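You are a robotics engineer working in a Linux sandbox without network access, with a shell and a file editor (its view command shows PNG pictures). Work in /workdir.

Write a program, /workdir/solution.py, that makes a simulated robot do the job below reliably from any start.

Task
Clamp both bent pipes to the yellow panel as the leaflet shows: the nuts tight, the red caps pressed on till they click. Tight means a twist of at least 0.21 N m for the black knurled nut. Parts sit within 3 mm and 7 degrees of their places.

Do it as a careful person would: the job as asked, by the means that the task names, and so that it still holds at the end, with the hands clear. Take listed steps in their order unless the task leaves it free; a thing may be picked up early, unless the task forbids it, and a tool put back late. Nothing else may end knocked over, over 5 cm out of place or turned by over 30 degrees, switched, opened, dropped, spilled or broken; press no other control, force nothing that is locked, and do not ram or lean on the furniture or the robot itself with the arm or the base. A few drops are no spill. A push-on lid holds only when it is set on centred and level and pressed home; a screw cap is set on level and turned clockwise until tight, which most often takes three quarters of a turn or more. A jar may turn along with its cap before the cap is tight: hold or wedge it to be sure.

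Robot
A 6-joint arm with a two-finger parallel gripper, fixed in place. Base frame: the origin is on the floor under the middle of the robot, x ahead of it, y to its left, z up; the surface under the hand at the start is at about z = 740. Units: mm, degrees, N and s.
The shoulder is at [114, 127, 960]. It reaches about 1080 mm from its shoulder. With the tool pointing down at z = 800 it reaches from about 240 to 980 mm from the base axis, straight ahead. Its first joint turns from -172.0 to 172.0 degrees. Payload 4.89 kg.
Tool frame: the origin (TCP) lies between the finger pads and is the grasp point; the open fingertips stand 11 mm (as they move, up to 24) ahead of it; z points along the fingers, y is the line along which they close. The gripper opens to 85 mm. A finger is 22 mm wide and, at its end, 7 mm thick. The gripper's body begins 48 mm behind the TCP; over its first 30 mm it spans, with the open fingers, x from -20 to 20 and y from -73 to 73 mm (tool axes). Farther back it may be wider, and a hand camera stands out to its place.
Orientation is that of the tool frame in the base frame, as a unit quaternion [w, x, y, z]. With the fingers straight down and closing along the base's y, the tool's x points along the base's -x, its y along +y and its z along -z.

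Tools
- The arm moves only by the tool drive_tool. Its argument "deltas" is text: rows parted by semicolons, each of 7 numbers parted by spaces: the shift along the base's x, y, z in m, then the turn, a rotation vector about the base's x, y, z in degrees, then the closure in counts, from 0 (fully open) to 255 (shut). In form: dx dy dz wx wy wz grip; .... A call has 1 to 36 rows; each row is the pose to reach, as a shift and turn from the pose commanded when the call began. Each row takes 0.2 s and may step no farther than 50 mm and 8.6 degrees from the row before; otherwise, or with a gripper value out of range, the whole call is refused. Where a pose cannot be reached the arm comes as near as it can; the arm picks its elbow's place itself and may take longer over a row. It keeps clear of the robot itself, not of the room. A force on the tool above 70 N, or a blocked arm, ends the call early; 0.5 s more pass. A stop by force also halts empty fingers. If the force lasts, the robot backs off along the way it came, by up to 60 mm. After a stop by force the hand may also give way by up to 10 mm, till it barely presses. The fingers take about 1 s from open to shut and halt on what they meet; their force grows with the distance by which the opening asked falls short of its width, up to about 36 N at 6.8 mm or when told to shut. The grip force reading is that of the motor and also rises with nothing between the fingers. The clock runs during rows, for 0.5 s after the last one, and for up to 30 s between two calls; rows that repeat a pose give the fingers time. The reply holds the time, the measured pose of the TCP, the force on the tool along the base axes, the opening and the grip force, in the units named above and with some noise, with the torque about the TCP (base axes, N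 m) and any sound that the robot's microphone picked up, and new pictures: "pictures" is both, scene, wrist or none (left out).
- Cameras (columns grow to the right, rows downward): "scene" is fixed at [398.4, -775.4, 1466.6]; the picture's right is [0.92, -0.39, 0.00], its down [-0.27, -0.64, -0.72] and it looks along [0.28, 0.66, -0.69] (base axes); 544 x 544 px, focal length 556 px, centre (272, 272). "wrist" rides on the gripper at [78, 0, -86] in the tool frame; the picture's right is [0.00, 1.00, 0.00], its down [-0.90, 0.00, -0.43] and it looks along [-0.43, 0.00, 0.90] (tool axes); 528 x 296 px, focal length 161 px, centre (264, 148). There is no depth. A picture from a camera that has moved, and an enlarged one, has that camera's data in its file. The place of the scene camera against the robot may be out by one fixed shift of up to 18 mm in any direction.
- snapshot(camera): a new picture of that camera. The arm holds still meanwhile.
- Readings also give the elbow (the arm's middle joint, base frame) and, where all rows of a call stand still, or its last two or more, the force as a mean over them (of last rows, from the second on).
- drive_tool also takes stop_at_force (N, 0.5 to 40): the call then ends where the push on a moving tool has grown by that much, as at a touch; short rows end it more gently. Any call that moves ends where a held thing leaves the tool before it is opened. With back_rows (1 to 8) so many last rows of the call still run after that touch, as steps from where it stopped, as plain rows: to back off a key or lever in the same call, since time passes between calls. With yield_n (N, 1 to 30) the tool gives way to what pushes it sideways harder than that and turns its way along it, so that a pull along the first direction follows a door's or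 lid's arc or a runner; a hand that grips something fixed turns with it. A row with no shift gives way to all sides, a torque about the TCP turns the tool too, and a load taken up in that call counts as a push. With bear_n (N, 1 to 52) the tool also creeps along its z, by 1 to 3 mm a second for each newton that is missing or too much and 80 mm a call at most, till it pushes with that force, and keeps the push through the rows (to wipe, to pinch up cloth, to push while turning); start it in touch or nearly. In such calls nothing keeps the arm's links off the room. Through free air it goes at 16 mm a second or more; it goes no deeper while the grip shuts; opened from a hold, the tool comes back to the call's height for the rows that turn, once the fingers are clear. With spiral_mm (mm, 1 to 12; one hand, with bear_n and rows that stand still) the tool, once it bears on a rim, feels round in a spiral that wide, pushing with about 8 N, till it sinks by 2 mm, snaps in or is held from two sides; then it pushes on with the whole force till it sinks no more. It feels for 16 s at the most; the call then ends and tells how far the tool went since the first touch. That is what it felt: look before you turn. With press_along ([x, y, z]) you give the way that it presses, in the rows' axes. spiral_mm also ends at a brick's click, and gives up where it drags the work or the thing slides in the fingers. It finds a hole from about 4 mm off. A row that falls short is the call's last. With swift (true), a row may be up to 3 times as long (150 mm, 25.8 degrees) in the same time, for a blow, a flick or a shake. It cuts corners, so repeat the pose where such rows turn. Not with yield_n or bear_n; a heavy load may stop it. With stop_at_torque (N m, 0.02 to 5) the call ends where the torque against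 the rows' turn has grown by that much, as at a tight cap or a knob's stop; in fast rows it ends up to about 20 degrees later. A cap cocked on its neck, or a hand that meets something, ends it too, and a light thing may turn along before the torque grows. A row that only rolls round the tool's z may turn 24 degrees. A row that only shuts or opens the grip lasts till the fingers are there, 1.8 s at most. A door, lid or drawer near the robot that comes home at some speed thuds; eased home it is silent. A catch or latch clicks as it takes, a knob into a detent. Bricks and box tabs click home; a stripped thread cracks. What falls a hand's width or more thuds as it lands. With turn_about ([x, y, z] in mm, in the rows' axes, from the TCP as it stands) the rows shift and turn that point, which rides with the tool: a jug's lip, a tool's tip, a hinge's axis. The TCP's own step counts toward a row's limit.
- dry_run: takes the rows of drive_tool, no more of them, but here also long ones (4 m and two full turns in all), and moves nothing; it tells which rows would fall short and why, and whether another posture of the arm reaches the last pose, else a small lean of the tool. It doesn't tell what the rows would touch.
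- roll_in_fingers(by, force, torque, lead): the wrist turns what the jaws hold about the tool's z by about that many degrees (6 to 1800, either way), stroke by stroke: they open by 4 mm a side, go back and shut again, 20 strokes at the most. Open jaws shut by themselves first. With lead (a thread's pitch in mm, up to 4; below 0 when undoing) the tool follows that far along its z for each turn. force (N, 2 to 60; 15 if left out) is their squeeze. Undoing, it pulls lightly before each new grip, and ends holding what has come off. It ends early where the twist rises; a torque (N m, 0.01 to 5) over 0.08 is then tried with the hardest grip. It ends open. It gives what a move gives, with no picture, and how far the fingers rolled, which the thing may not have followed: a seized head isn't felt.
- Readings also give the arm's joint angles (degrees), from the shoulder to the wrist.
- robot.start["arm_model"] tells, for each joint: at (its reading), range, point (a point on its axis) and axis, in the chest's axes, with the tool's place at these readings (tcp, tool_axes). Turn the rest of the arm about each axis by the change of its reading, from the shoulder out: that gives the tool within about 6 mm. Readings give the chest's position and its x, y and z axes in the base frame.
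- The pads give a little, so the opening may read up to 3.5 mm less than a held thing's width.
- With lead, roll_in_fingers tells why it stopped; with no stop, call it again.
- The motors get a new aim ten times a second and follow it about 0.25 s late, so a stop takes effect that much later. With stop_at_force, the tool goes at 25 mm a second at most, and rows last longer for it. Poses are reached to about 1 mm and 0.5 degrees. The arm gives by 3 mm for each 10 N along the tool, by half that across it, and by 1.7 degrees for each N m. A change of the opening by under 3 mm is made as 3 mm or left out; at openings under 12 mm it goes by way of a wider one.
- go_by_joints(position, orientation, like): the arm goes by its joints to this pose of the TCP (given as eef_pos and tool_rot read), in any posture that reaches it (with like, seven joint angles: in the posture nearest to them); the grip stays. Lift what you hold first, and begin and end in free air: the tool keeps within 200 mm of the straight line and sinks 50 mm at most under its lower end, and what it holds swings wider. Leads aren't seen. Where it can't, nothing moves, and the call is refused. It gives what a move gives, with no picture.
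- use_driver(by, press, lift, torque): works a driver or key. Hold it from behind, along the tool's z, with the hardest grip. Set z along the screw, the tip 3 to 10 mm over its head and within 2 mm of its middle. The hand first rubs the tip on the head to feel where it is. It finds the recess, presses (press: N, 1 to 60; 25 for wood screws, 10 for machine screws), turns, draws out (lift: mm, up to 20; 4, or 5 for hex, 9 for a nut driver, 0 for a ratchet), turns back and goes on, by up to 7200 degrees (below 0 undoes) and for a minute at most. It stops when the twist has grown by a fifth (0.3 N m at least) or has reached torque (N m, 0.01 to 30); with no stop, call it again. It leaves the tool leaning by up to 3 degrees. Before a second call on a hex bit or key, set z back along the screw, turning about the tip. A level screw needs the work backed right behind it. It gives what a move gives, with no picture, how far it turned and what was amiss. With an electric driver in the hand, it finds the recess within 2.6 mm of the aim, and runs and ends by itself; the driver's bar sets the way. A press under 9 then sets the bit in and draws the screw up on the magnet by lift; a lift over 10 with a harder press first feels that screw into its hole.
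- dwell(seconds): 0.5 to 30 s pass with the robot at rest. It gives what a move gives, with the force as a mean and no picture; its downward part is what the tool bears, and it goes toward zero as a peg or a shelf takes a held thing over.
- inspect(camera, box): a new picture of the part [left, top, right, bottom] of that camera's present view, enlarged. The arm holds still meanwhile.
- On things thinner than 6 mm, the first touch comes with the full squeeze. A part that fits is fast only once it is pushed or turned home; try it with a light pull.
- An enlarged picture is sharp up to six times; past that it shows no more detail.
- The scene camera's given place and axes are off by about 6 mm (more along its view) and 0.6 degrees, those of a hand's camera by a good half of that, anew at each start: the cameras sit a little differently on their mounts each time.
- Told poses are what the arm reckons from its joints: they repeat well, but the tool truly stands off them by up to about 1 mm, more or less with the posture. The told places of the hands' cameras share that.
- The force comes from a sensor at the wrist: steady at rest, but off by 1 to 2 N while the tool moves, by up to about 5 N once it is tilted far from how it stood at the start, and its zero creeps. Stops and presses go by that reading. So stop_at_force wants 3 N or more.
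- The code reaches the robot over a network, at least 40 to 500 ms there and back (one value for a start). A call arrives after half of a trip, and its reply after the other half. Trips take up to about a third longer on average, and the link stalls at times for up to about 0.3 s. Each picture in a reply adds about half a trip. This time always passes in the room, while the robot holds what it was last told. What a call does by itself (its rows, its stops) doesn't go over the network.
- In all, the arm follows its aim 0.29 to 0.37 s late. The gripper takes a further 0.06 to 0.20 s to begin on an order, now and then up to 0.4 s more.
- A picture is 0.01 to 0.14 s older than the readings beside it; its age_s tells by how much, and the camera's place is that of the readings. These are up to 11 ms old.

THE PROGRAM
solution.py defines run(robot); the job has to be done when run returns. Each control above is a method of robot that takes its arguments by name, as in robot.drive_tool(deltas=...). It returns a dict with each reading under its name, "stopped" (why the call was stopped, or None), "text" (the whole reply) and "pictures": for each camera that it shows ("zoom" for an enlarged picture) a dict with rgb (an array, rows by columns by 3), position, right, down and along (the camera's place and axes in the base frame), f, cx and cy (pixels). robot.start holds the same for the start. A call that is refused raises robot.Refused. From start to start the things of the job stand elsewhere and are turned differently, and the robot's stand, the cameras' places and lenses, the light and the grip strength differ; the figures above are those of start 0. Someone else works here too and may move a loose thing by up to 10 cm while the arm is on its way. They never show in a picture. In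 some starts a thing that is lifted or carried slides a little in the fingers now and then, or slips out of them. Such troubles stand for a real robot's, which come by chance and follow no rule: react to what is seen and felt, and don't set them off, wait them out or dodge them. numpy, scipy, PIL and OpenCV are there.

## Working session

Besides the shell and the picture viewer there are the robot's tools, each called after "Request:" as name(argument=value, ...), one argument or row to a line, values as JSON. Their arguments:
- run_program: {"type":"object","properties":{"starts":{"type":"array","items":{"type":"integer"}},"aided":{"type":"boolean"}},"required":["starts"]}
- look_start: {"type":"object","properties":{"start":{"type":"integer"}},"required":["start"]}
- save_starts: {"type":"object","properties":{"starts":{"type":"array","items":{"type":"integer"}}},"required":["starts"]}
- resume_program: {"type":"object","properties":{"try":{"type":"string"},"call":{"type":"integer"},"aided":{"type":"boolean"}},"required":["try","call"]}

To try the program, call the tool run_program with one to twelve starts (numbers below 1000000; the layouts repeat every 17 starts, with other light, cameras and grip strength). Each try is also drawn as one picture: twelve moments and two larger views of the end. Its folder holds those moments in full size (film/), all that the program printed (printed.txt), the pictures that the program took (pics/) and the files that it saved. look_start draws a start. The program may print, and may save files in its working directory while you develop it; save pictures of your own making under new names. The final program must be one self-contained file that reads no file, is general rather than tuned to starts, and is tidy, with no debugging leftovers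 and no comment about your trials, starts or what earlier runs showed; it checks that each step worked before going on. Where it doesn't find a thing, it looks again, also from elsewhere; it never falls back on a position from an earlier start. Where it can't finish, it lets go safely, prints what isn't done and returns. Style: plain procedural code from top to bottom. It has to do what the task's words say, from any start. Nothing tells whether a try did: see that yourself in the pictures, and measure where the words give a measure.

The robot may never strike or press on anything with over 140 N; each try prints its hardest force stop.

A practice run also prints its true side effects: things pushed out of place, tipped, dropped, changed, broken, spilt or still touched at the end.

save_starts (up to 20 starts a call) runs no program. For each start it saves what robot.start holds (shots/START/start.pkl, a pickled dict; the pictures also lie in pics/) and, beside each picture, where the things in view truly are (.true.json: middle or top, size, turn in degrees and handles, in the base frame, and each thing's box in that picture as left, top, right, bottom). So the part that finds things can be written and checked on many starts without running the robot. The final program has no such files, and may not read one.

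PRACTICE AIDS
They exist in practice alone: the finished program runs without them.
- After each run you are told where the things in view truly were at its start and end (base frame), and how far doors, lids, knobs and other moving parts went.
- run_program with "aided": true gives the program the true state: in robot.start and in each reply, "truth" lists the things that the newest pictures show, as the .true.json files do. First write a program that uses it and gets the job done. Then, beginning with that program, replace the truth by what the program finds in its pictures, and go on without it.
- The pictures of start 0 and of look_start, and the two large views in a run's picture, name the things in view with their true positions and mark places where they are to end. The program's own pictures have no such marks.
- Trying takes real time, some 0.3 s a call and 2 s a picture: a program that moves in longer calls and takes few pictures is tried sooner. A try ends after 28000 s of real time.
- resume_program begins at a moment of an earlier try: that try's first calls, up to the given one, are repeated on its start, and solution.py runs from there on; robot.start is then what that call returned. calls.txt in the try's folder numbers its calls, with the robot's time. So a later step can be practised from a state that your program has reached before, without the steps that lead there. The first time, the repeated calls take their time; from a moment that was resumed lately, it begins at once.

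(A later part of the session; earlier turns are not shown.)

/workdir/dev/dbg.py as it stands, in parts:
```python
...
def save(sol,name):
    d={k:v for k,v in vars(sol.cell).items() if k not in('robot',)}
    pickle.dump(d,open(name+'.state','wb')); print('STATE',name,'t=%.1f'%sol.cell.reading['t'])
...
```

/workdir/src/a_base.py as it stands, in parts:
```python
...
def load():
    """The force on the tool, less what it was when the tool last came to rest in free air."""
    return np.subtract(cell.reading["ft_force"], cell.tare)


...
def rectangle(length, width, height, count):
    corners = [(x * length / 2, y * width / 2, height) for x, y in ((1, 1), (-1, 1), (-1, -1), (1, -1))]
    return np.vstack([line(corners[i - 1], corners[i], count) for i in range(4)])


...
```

View /workdir/runs/066_start62/film.png

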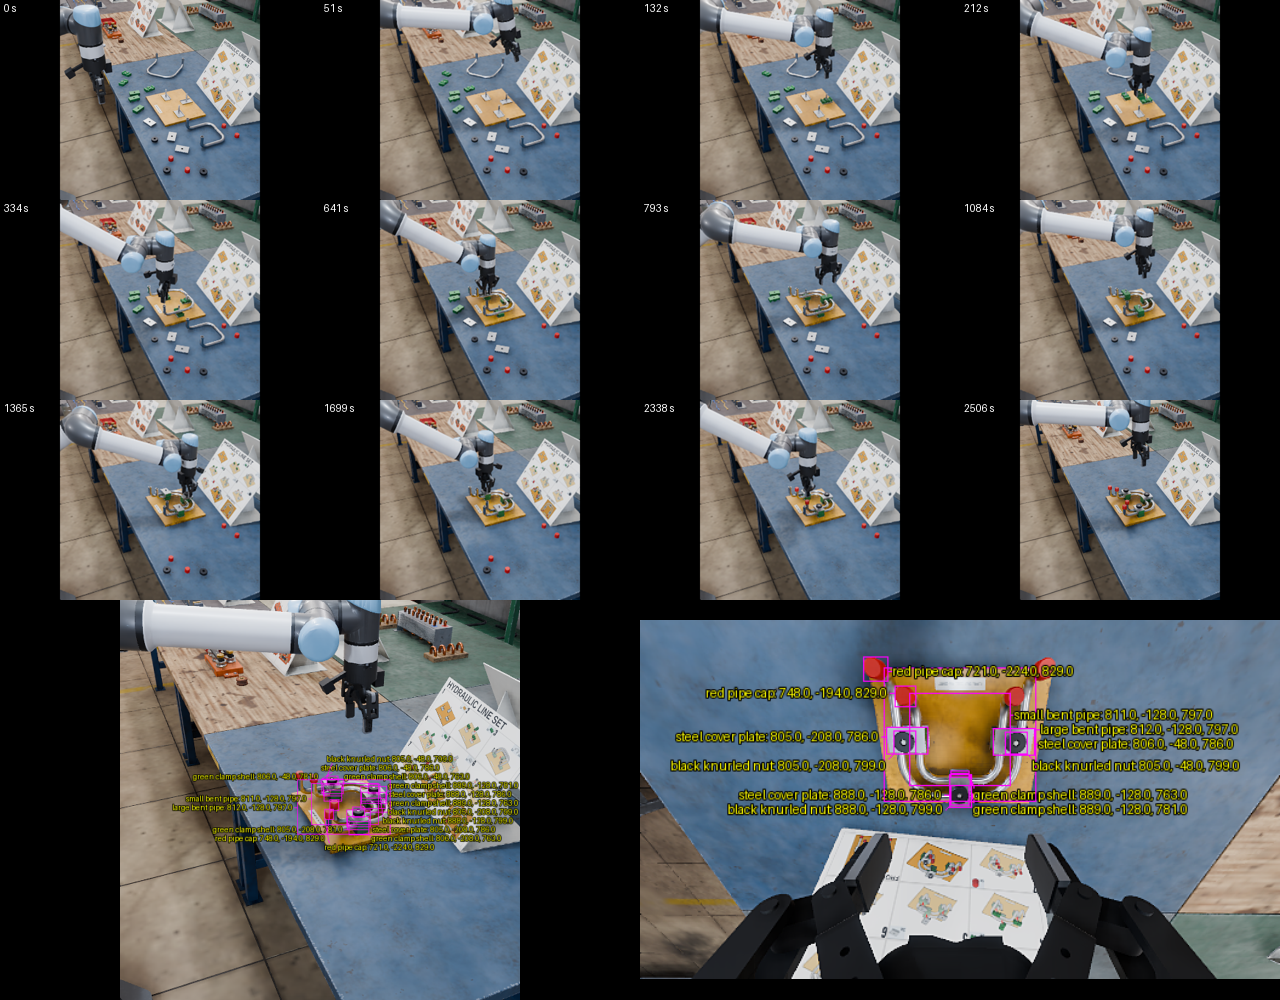

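View /workdir/runs/066_start63/film.png

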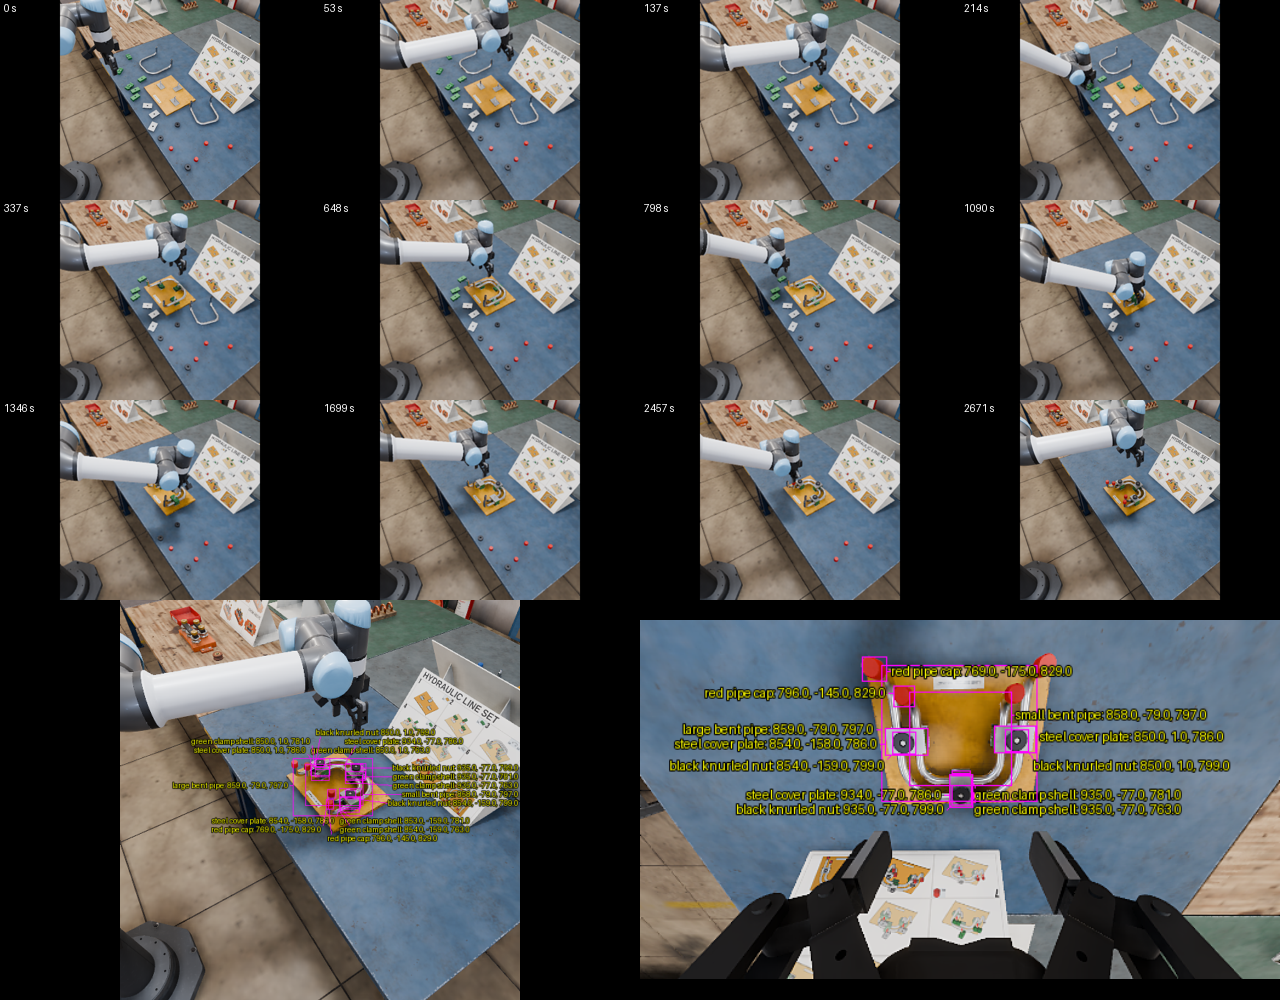

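View /workdir/runs/066_start64/film.png

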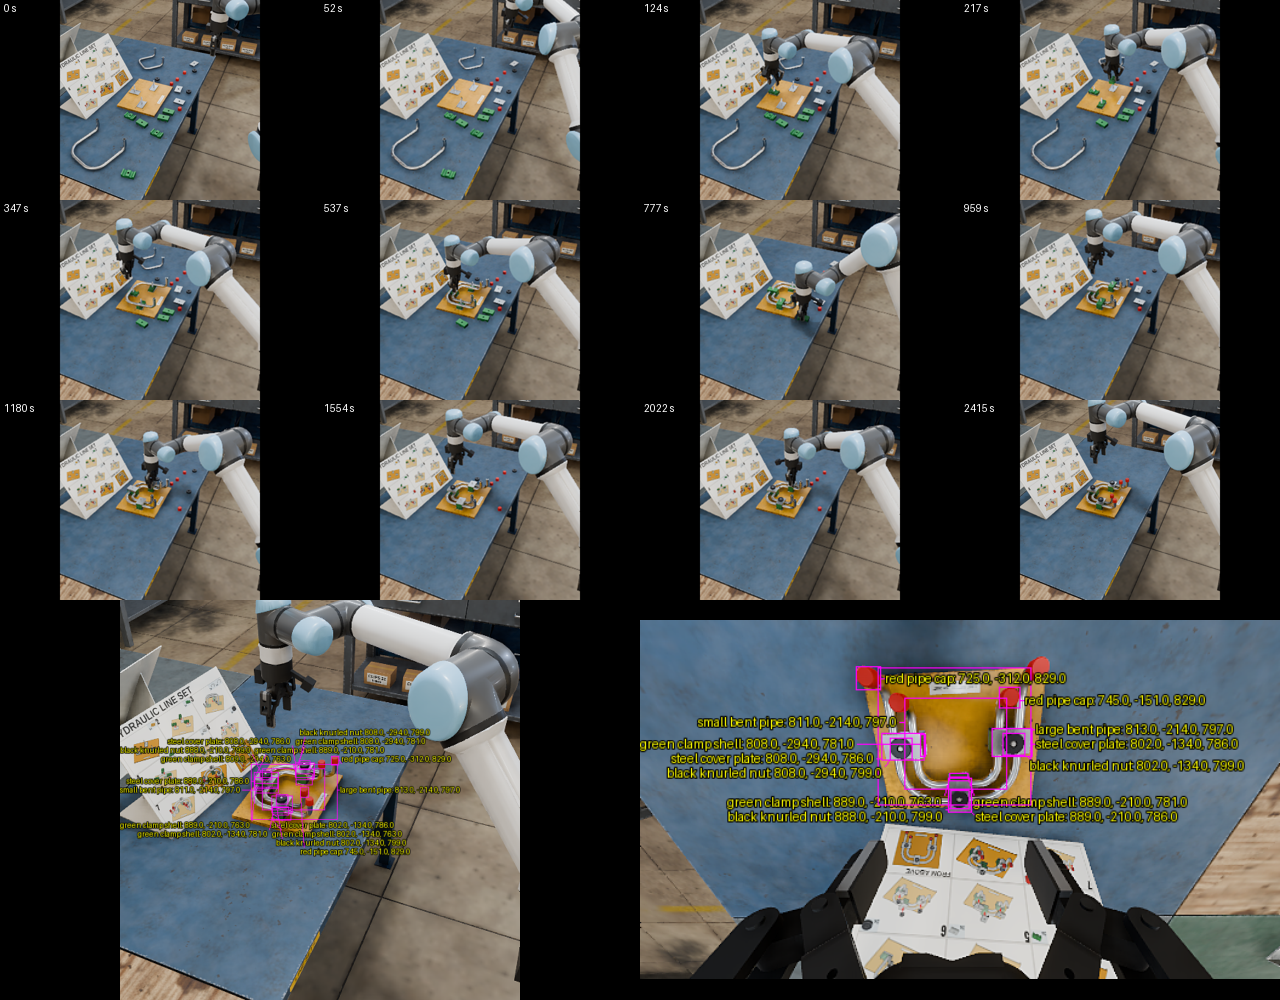

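Request:
run_program(
  starts=[65,66,67],
)

```text
start 65: the program ran to its end; ended at 2276 s after 1095 calls; force stops 0; side effects: none; picture: runs/067_start65/film.png
truly, at the start (base frame, mm): 
truly, at the end (base frame, mm): green clamp shell middle [650.0, -95.0, 763.0], turned -91.0 degrees; green clamp shell middle [732.0, -177.0, 781.0], turned -1.0 degrees; steel cover plate middle [650.0, -95.0, 786.0], turned 89.0 degrees; green clamp shell middle [647.0, -255.0, 763.0], turned 89.0 degrees; green clamp shell middle [651.0, -95.0, 781.0], turned 89.0 degrees; steel cover plate middle [647.0, -254.0, 786.0], turned 89.0 degrees; green clamp shell middle [732.0, -176.0, 763.0], turned 179.0 degrees; green clamp shell middle [647.0, -255.0, 781.0], turned 89.0 degrees; steel cover plate middle [732.0, -177.0, 786.0], turned -1.0 degrees; large bent pipe middle [656.0, -175.0, 797.0], turned -91.0 degrees; small bent pipe middle [654.0, -175.0, 797.0], turned -91.0 degrees; black knurled nut middle [648.0, -255.0, 799.0], turned -6.0 degrees; black knurled nut middle [732.0, -176.0, 799.0], turned -98.0 degrees; black knurled nut middle [651.0, -95.0, 799.0], turned 56.0 degrees; red pipe cap middle [590.0, -239.0, 829.0], turned -38.0 degrees; red pipe cap middle [592.0, -109.0, 829.0], turned -167.0 degrees
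Both pipes are clamped, the nuts are tight and the caps have clicked.

start 66: the program ran to its end; ended at 2277 s after 999 calls; force stops 0; side effects: none; picture: runs/067_start66/film.png
truly, at the start (base frame, mm): 
truly, at the end (base frame, mm): green clamp shell middle [701.0, -99.0, 763.0], turned -89.0 degrees; green clamp shell middle [786.0, -178.0, 781.0], turned 1.0 degrees; steel cover plate middle [786.0, -178.0, 786.0], turned -179.0 degrees; green clamp shell middle [786.0, -178.0, 763.0], turned -179.0 degrees; green clamp shell middle [701.0, -99.0, 781.0], turned 91.0 degrees; steel cover plate middle [704.0, -259.0, 786.0], turned 91.0 degrees; green clamp shell middle [704.0, -259.0, 763.0], turned 91.0 degrees; green clamp shell middle [704.0, -259.0, 781.0], turned -89.0 degrees; steel cover plate middle [700.0, -99.0, 786.0], turned -89.0 degrees; large bent pipe middle [710.0, -179.0, 797.0], turned -89.0 degrees; small bent pipe middle [708.0, -179.0, 797.0], turned -89.0 degrees; black knurled nut middle [701.0, -99.0, 799.0], turned 97.0 degrees; black knurled nut middle [785.0, -177.0, 799.0], turned -180.0 degrees; black knurled nut middle [704.0, -259.0, 799.0], turned -117.0 degrees; red pipe cap middle [643.0, -116.0, 829.0], turned -79.0 degrees; red pipe cap middle [620.0, -276.0, 829.0], turned 134.0 degrees
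Both pipes are clamped, the nuts are tight and the caps have clicked.

start 67: the program ran to its end; ended at 2436 s after 1164 calls; force stops 0; side effects: none; picture: runs/067_start67/film.png
truly, at the start (base frame, mm): 
truly, at the end (base frame, mm): green clamp shell middle [801.0, 2.0, 763.0], turned 91.0 degrees; green clamp shell middle [885.0, -77.0, 781.0], turned 1.0 degrees; steel cover plate middle [803.0, -158.0, 786.0], turned 91.0 degrees; green clamp shell middle [804.0, -158.0, 763.0], turned -89.0 degrees; green clamp shell middle [801.0, 2.0, 781.0], turned -89.0 degrees; steel cover plate middle [801.0, 1.0, 786.0], turned -90.0 degrees; green clamp shell middle [885.0, -77.0, 763.0], turned 1.0 degrees; green clamp shell middle [803.0, -158.0, 781.0], turned 91.0 degrees; steel cover plate middle [885.0, -77.0, 786.0], turned -180.0 degrees; large bent pipe middle [808.0, -78.0, 797.0], turned -89.0 degrees; small bent pipe middle [807.0, -78.0, 797.0], turned -89.0 degrees; black knurled nut middle [801.0, 2.0, 799.0], turned -145.0 degrees; black knurled nut middle [885.0, -77.0, 799.0], turned -178.0 degrees; black knurled nut middle [803.0, -158.0, 799.0], turned -148.0 degrees; red pipe cap middle [716.0, 16.0, 829.0], turned -70.0 degrees; red pipe cap middle [745.0, -144.0, 829.0], turned -104.0 degrees
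Both pipes are clamped, the nuts are tight and the caps have clicked.
```

View /workdir/runs/067_start65/film.png

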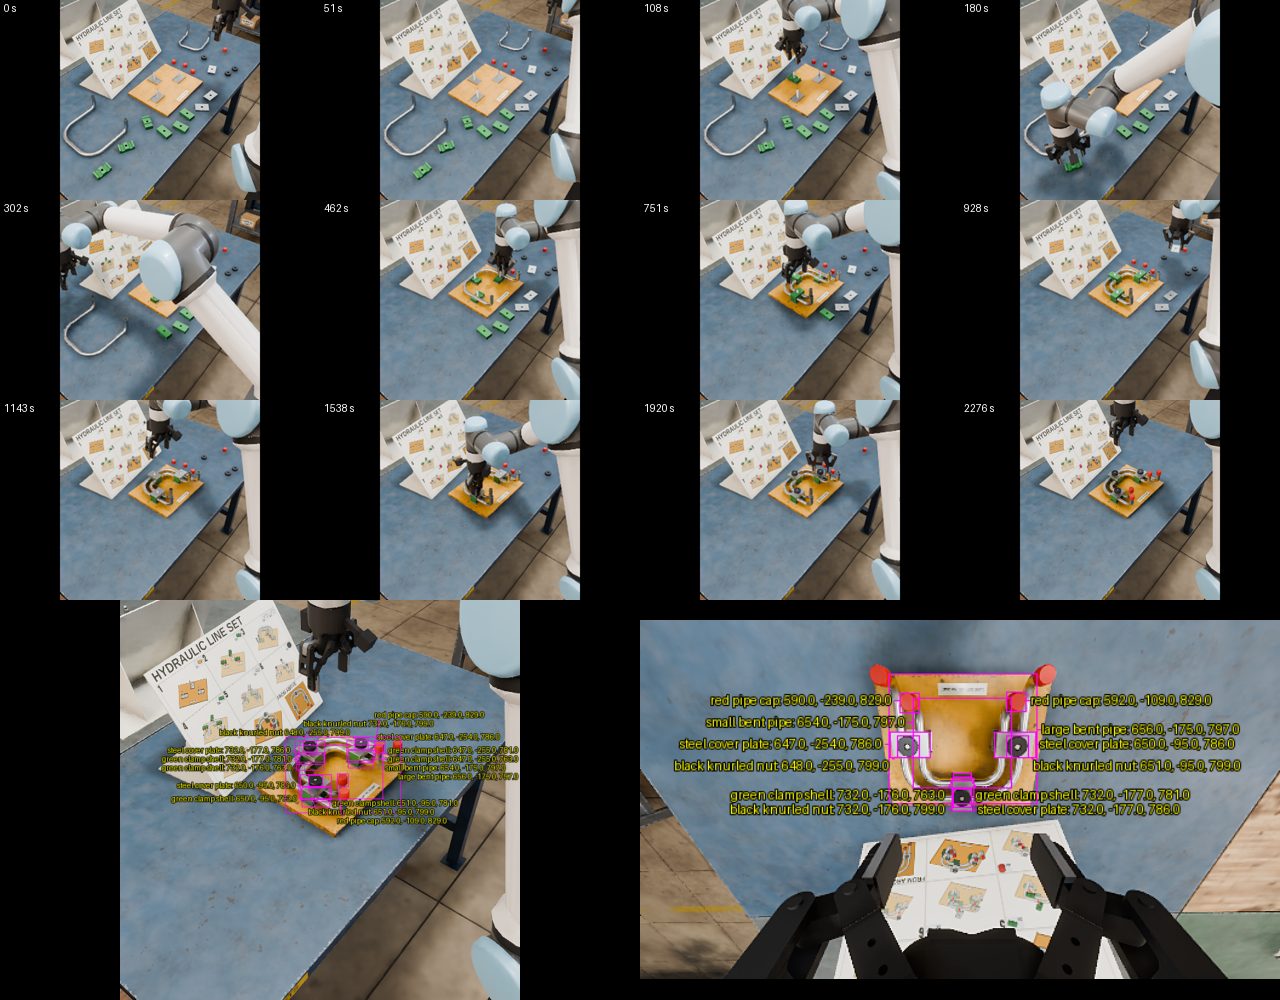

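View /workdir/runs/067_start66/film.png

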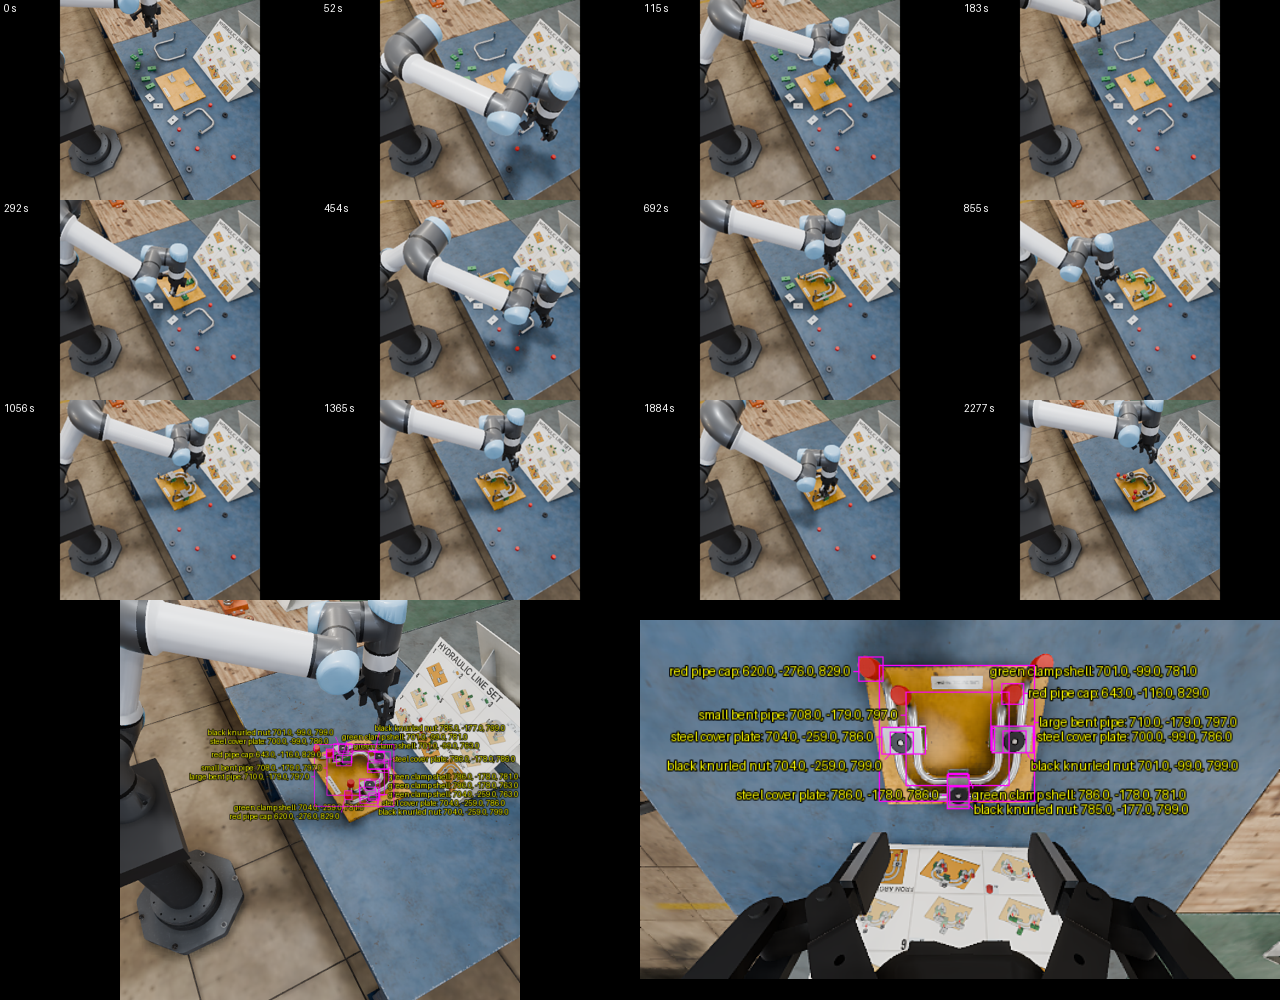

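View /workdir/runs/067_start67/film.png

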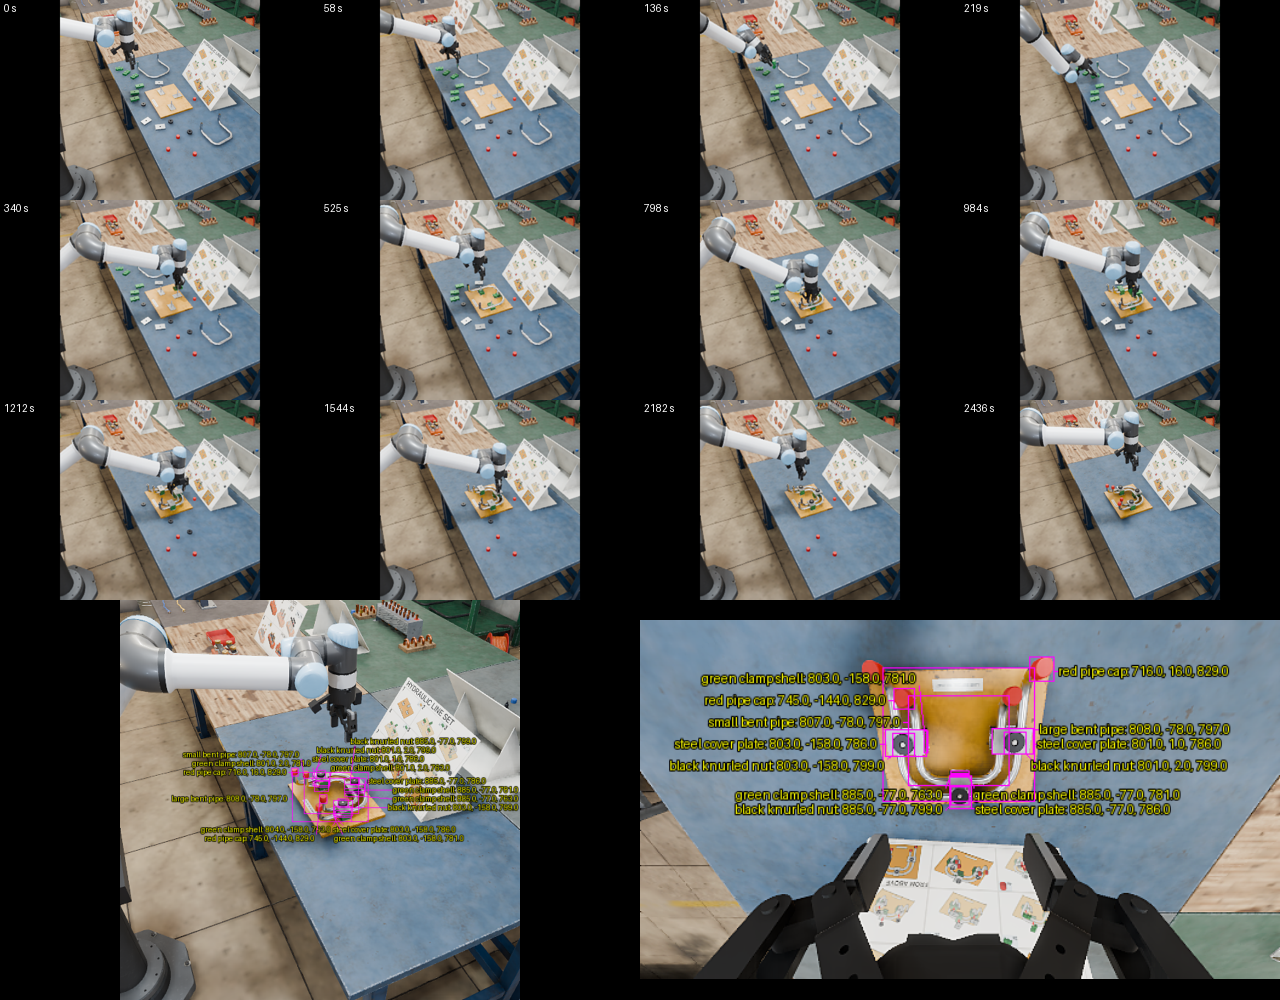

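```bash
cd /workdir && for d in runs/065_* runs/066_* runs/067_*; do echo "$d $(md5sum < $d/solution.py | cut -c1-8) $(awk '{print $4}' $d/calls.txt | sort | uniq -c | tr '\n' ' ') pics $(ls $d/pics | grep -c png)"; done; ls runs/067_start67/pics | head -8; cat runs/067_start67/pics/$(ls runs/067_start67/pics | grep json | sed -n 30p); wc -l src/*.py
```

```text
runs/065_start58 07f54455     845 drive_tool     100 inspect       9 roll_in_fingers       8 snapshot  pics 110
runs/065_start59 07f54455     845 drive_tool     115 inspect       9 roll_in_fingers       8 snapshot  pics 125
runs/065_start60 07f54455    1055 drive_tool     126 inspect       9 roll_in_fingers       8 snapshot  pics 136
runs/065_start61 07f54455     757 drive_tool     100 inspect       9 roll_in_fingers       8 snapshot  pics 110
runs/066_start62 07f54455     902 drive_tool     114 inspect       9 roll_in_fingers       8 snapshot  pics 124
runs/066_start63 07f54455     979 drive_tool     118 inspect       9 roll_in_fingers       8 snapshot  pics 128
runs/066_start64 07f54455     944 drive_tool     106 inspect       9 roll_in_fingers       8 snapshot  pics 116
runs/067_start65 07f54455     958 drive_tool     120 inspect       9 roll_in_fingers       8 snapshot  pics 130
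runs/067_start66 07f54455     875 drive_tool     107 inspect       9 roll_in_fingers       8 snapshot  pics 117
runs/067_start67 07f54455     995 drive_tool     152 inspect       9 roll_in_fingers       8 snapshot  pics 162
000_scene.json
000_scene.png
000_wrist.json
000_wrist.png
002_wrist.json
002_wrist.png
004_wrist.json
004_wrist.png
{"position": [778.8, -76.5, 1022.1], "right": [0.0055, 1.0, -0.0011], "down": [0.9033, -0.0045, 0.429], "along": [0.429, -0.0033, -0.9033], "f": 288.8, "cx": 268.5, "cy": 264.9, "age_s": 0.089}   484 src/a_base.py
   128 src/b_panel.py
   311 src/c_find.py
   187 src/d_plan.py
   266 src/e_hand.py
   543 src/e_stray.py
   111 src/f_fit.py
   209 src/g_job.py
  2239 total
```

```bash
cd /workdir && cat > dev/sheet.py <<'EOF'
import sys, glob, os
from PIL import Image, ImageDraw
d, lo, hi, out = sys.argv[1], int(sys.argv[2]), int(sys.argv[3]), sys.argv[4]
W = int(sys.argv[5]) if len(sys.argv) > 5 else 160
t = {int(l.split()[0]): l.split()[1] for l in open(d + '/calls.txt')}
fs = [f for f in glob.glob(d + '/pics/*.png')]
fs.sort(key=lambda f: int(os.path.basename(f).split('_')[0]))
fs = [f for f in fs if lo <= int(os.path.basename(f).split('_')[0]) <= hi]
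n = 1600 // W
sheet = Image.new('RGB', (n * W, ((len(fs) + n - 1) // n) * W))
dr = ImageDraw.Draw(sheet)
for i, f in enumerate(fs):
    im = Image.open(f).convert('RGB'); im.thumbnail((W, W))
    sheet.paste(im, (i % n * W, i // n * W))
    k = int(os.path.basename(f).split('_')[0])
    dr.rectangle([i % n * W, i // n * W, i % n * W + 80, i // n * W + 11], fill='black')
    dr.text((i % n * W + 1, i // n * W), '%d %ss' % (k, t.get(k, 0)), fill='yellow')
sheet.save(out)
print(len(fs), sheet.size)
EOF
mkdir -p dev/out; python3 dev/sheet.py runs/067_start67 0 330 dev/out/s67.png 200; cat src/g_job.py
```

```text
74 (1600, 2000)


# ---------------------------------------------------------------- the steps of the leaflet

def aim_for(kind, index):
    """Where a small part belongs as things stand now, and how far the stud or tube that takes it rises above that."""
    follow_panel()
    goal = seat(kind, index)
    if kind != "cap":
        return goal, cell.panel[2, 3] + STUD_TOP - goal[2, 3]
    mouth = visit_mouth(goal[:3, 3] + (0, 0, CAP_DEPTH), 2.0)
    if mouth is None:
        raise Failed("a pipe's end is not where it belongs")
    goal[:2, 3] = mouth[:2]
    return goal, CAP_DEPTH


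def set_on(kind, index):
    """Fetch a part and lower it over its stud or tube; gives the tool's pose for it to be home, and still holds it."""
    for _ in range(6):
        if kind in BENEATH:
            make_sure_of(BENEATH[kind], index)
        goal, gap = aim_for(kind, index)
        plan = fetch(kind, goal)
        entry = gap - (PLATE_SIZE[2] - PLATE_SHEET if kind == "plate" else 0)
        cell.snaps = 0
        home = slip_over(plan, entry) if bring(plan, gap + 6) else None
        if home is not None:
            cell.fitted.append(SimpleNamespace(kind=kind, pose=goal))
            return home
        if not put_back():
            take_stock()
    raise Failed(f"a {NAMES[kind]} does not go on")


def fit_clamp_part(kind, index):
    home = set_on(kind, index)
    if kind != "plate" or above_of(home) > 1.2:
        work_in(home, catching_way(kind, index), 4.5)
    let_go()
    make_sure_of(kind, index)


def lay_pipe(plan):
    """Lay the held pipe onto the lower halves, or only shift it there; false if it does not get there."""
    grip = plan.grip
    if apart(plan.thing.pose, plan.goal) < 15 and np.linalg.norm(turn_between(plan.thing.pose, plan.goal)) < 4:
        move(raised(plan.goal, plan.thing.pose[2, 3] - plan.goal[2, 3] + 1) @ inverse(grip.held), 3.0)
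    elif carry(plan.goal):
        move(raised(plan.goal, 55) @ inverse(grip.held), 20.0)
        measure_pipe_in_hand(plan.thing.kind, grip)
        move(raised(plan.goal, 48) @ inverse(grip.held))
    home = plan.goal @ inverse(grip.held)
    if holding(grip):
        feel(raised(home, 0.5), 4)
    note("pipe down", tool_pose()[:3, 3] - home[:3, 3], cell.reading["ft_force"], opening())  # DEV
    if not holding(grip) or above_of(home) > 12:
        return False
    let_go()
    return True


def bed_pipe(kind):
    """Work the pipe into its three grooves with the fingertips, until it lies deep in all of them."""
    deep, drags = 0, None
    for index in (2, 0, 1) * 4:
        if drags != 0:
            follow_panel()
        outward = GROOVE_OFFSET * (1 if kind == "outer" else -1) * (-1 if STUDS[index][1] < 0 else 1)
        crown = seat("upper", index) @ frame(outward, 0, TUBE_RADIUS)
        drags = work_in(touch(crown, 20), -crown[:3, 0], 10, gripped=False)
        deep = 0 if drags is None else 1 if drags else deep + 1
        if deep == 3:
            break
    rise()
    return deep > 0


def fit_pipe(kind, _):
    for allowed in (2.3, 2.6, 3.0, 3.0, 3.5, 4.0, 4.0):
        follow_panel()
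        goal = seat(kind)
        plan = fetch(kind, goal)
        lying = measure_pipe(kind, goal) if lay_pipe(plan) else None
        if lying is None:
            if not put_back():
                take_stock()
            continue
        marks = np.vstack([pipe_ends(kind), (0, 0, 0)])
        misses = (carried(lying, marks) - carried(goal, marks))[:, :2]
        note("pipe lies", kind, misses.ravel(), lying[2, 3] - goal[2, 3], yaw_of(lying) - yaw_of(goal))  # DEV
        if max(np.abs(misses[:2]).max(), abs(misses[2, 1]) / 1.3) < allowed:
            if bed_pipe(kind):
                cell.fitted.append(SimpleNamespace(kind=kind, pose=seat(kind)))
                return
            lying = measure_pipe(kind, seat(kind))
        if lying is not None:
            cell.loose.append(SimpleNamespace(kind=kind, pose=lying))
    raise Failed(f"the {NAMES[kind]} does not go into its grooves")


def check_pipe(kind, _):
    if not bed_pipe(kind):
        raise Failed(f"the {NAMES[kind]} has left its grooves")


def twist_on():
    """Grip the nut hard and turn it on bit by bit; gives the greatest twist that it stood, in N m."""
    slack = cell.reading["ft_torque"][2]
    set_opening(0)
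    twists = [0.0]
    while len(twists) < 25 and max(twists) < TWIST_WANTED:
        drive([[0, 0, 0, 0, 0, -1.5]])
        twists.append(cell.reading["ft_torque"][2] - slack)
    note("twist", max(twists), slack, np.array(twists), cell.reading["grasp_force"])  # DEV
    set_opening(NUT_SIZE[0] + FINGER_PLAY)
    return max(twists)


def roll(home, degrees, torque):
    """Screw the nut on or off with the fingers at this pose; true if the twist rose to the torque."""
    move(home)
    cell.reading = cell.robot.roll_in_fingers(by=degrees, force=20, torque=torque, lead=np.sign(degrees) * THREAD_PITCH)
    stopped = cell.reading["stopped"]
    note("rolled", cell.reading.get("fingers rolled"), stopped, cell.reading.get("heard"), tool_pose()[:3, 3] - home[:3, 3])  # DEV
    set_opening(NUT_SIZE[0] + FINGER_PLAY)
    return bool(stopped)


def tighten(index):
    """Screw the nut down until it is both tight and low on its plate."""
    stopped = False
    for _ in range(6):
        height = excess_height("nut", index)
        note("nut height", index, height)  # DEV
        home = pointing_at(seat("nut", index) @ frame(z=7), NUT_SIZE[0])
        come_down(home, NUT_SIZE[0] + FINGER_PLAY)
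        if height < 2 and twist_on() >= TWIST_NEEDED:
            return
        if height >= 2 and stopped:
            roll(home, -540, 1.0)
            reseat("plate", index)
            stopped = False
        else:
            stopped = any(roll(home, 1080, 0.2) for _ in range(3))
    raise Failed("a nut does not come tight")


def fit_nut(kind, index):
    set_on(kind, index)
    let_go()
    tighten(index)


def check_nut(_, index):
    tighten(index)


def fit_cap(kind, index):
    set_on(kind, index)
    let_go()
    for turn in (0, 90, 45):
        home = touch(cell.fitted[-1].pose @ frame(z=CAP_SIZE[2], yaw=turn), 0)
        note("cap touched", above_of(home), cell.snaps)  # DEV
        while not cell.snaps and load()[2] < CAP_FORCE and above_of(home) > -3:
            shove((0, 0, -1.5))
        note("cap pressed", above_of(home), cell.snaps, cell.reading["ft_force"])  # DEV
        shove((0, 0, -1.5))
        rise()
        if cell.snaps:
            return
    raise Failed("a cap does not click")


def withdraw():
    """Set down whatever is still held, and take the open hand clear of the work."""
    try:
        put_back()
        set_opening(FULL_OPENING)
        travel(viewpoint(*cell.panel[:2, 3] - (60, 0), cell.table + 350))
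    except (Failed, cell.robot.Refused) as trouble:
        print(f"The hand could not be taken right away: {trouble}.")
        set_opening(FULL_OPENING)


def run(robot):
    begin(robot)
    studs = (2, 0, 1)
    steps = ([(fit_clamp_part, "lower", index) for index in studs]
             + [(fit_pipe, "outer", 0), (fit_pipe, "inner", 0), (check_pipe, "outer", 0)]
             + [(fit_clamp_part, kind, index) for kind in ("upper", "plate") for index in studs]
             + [(fit_nut, "nut", index) for index in studs]
             + [(check_nut, "nut", index) for index in studs[:2]]
             + [(fit_cap, "cap", index) for index in range(4)])
    try:
        calibrate()
        _, cell.loose = survey()
        note("found", sorted(thing.kind for thing in cell.loose), cell.panel[:3, 3], yaw_of(cell.panel))  # DEV
        while steps:
            step, kind, index = steps[0]
            checkpoint(len(steps), kind, index)  # DEV
            step(kind, index)
            steps.pop(0)
        print("Both pipes are clamped, the nuts are tight and the caps have clicked.")
    except (Failed, robot.Refused) as trouble:
        print(f"Stopped: {trouble}.")
        left = Counter(NAMES[kind] for step, kind, _ in steps if step not in (check_pipe, check_nut))
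        print("Not done: " + ", ".join(f"{count} x {name}" for name, count in left.items()) + ".")
    withdraw()
```

View /workdir/dev/out/s67.png

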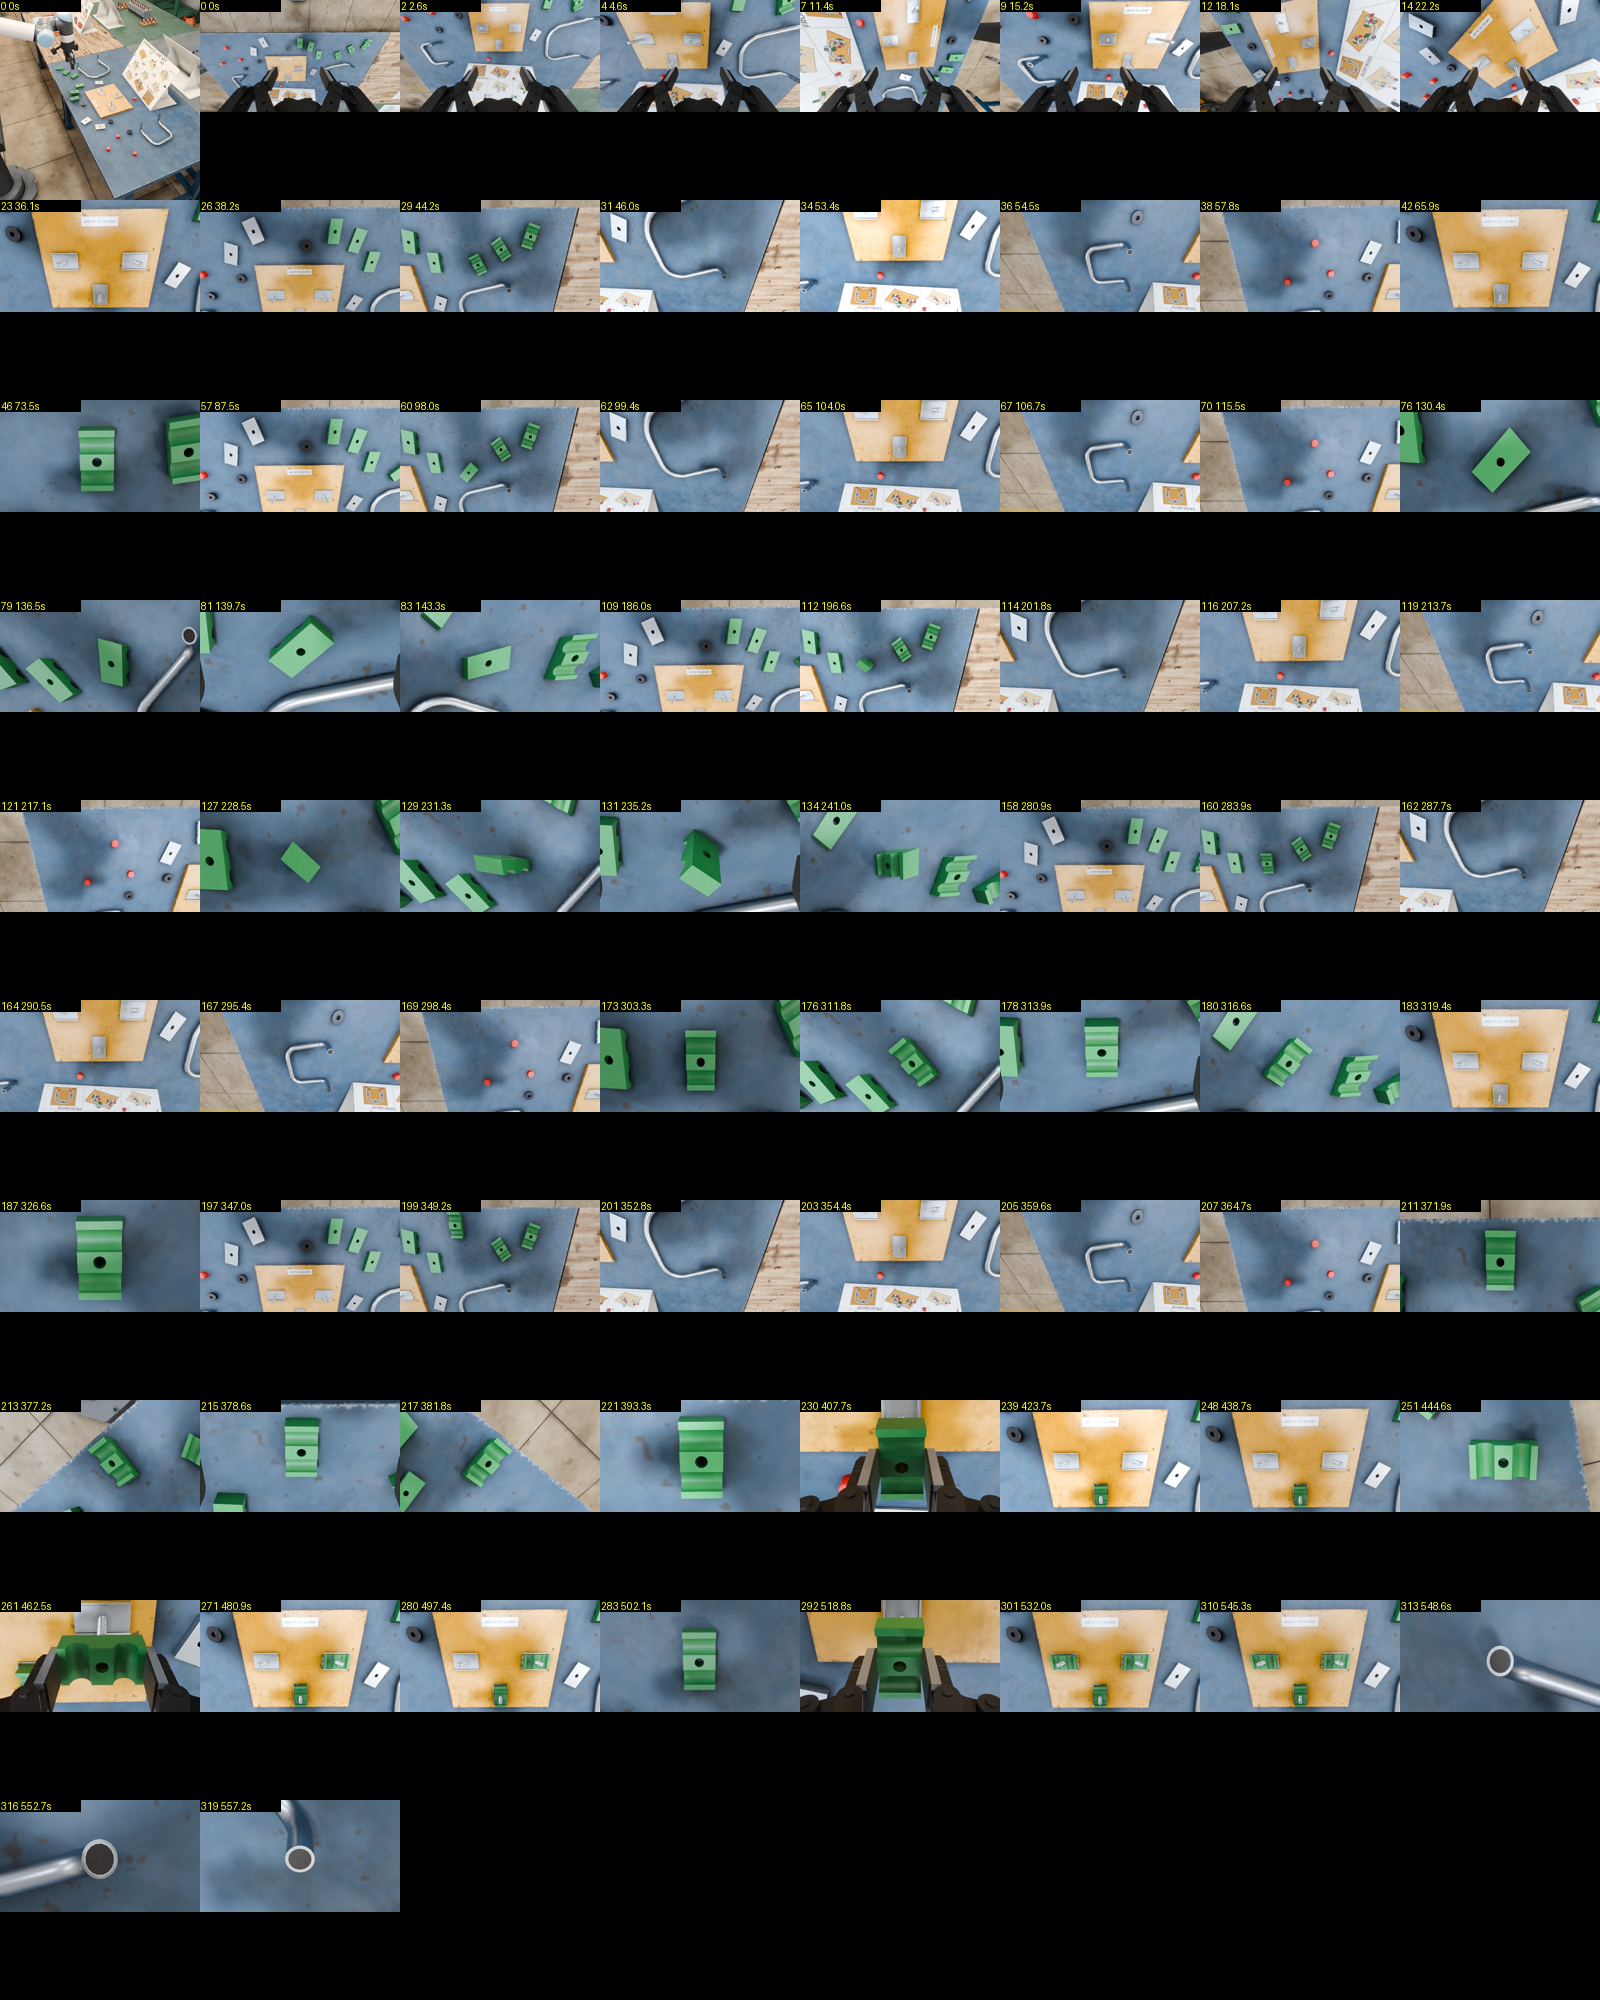

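```bash
cd /workdir && python3 - <<'EOF'
import glob, json, os
for d in sorted(glob.glob('runs/06[567]_*')):
    t = {int(l.split()[0]): float(l.split()[1]) for l in open(d + '/calls.txt')}
    fs = sorted(glob.glob(d + '/pics/*zoom*.json'), key=lambda f: int(os.path.basename(f).split('_')[0]))
    rows = [(int(os.path.basename(f).split('_')[0]), json.load(open(f))) for f in fs]
    if d.endswith('67'):
        print([(k, round(j['position'][2]), round(j['f'])) for k, j in rows[:16]])
    z, f0 = rows[1][1]['position'][2], rows[1][1]['f']
    hits = [k for k, j in rows if abs(j['position'][2] - z) < 3 and abs(j['f'] - f0) < 2]
    print(d, [(k, t[k]) for k in hits][::6], len(hits))
EOF
```

```text
runs/065_start58 [(27, 44.2)] 6
runs/065_start59 [(28, 51.4), (547, 1095.5)] 12
runs/065_start60 [(28, 51.8), (952, 2227.5)] 12
runs/065_start61 [(27, 42.2)] 6
runs/066_start62 [(28, 51.3)] 6
runs/066_start63 [(28, 53.4)] 6
runs/066_start64 [(27, 46.4)] 6
runs/067_start65 [(27, 41.4), (96, 167.1)] 12
runs/067_start66 [(27, 46.2)] 6
[(23, 1022, 291), (26, 1080, 284), (29, 1081, 284), (31, 1081, 284), (34, 1080, 284), (36, 1081, 284), (38, 1081, 284), (42, 1022, 290), (46, 973, 692), (57, 1081, 284), (60, 1081, 284), (62, 1080, 284), (65, 1080, 284), (67, 1081, 284), (70, 1081, 284), (76, 972, 504)]
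runs/067_start67 [(26, 38.2), (57, 87.5), (109, 186.0), (158, 280.9), (197, 347.0)] 30
```

```bash
cd /workdir && python3 dev/sheet.py runs/065_start60 20 1200 dev/out/s60.png 133; python3 dev/sheet.py runs/067_start65 20 1200 dev/out/s65.png 133
```

```text
120 (1596, 1330)
122 (1596, 1463)
```

```bash
cd /workdir && python3 dev/sheet.py runs/065_start59 525 600 dev/out/a.png 260; python3 dev/sheet.py runs/065_start60 925 1080 dev/out/b.png 260; python3 dev/sheet.py runs/067_start65 80 190 dev/out/c.png 260
```

```text
17 (1560, 780)
22 (1560, 1040)
20 (1560, 1040)
```

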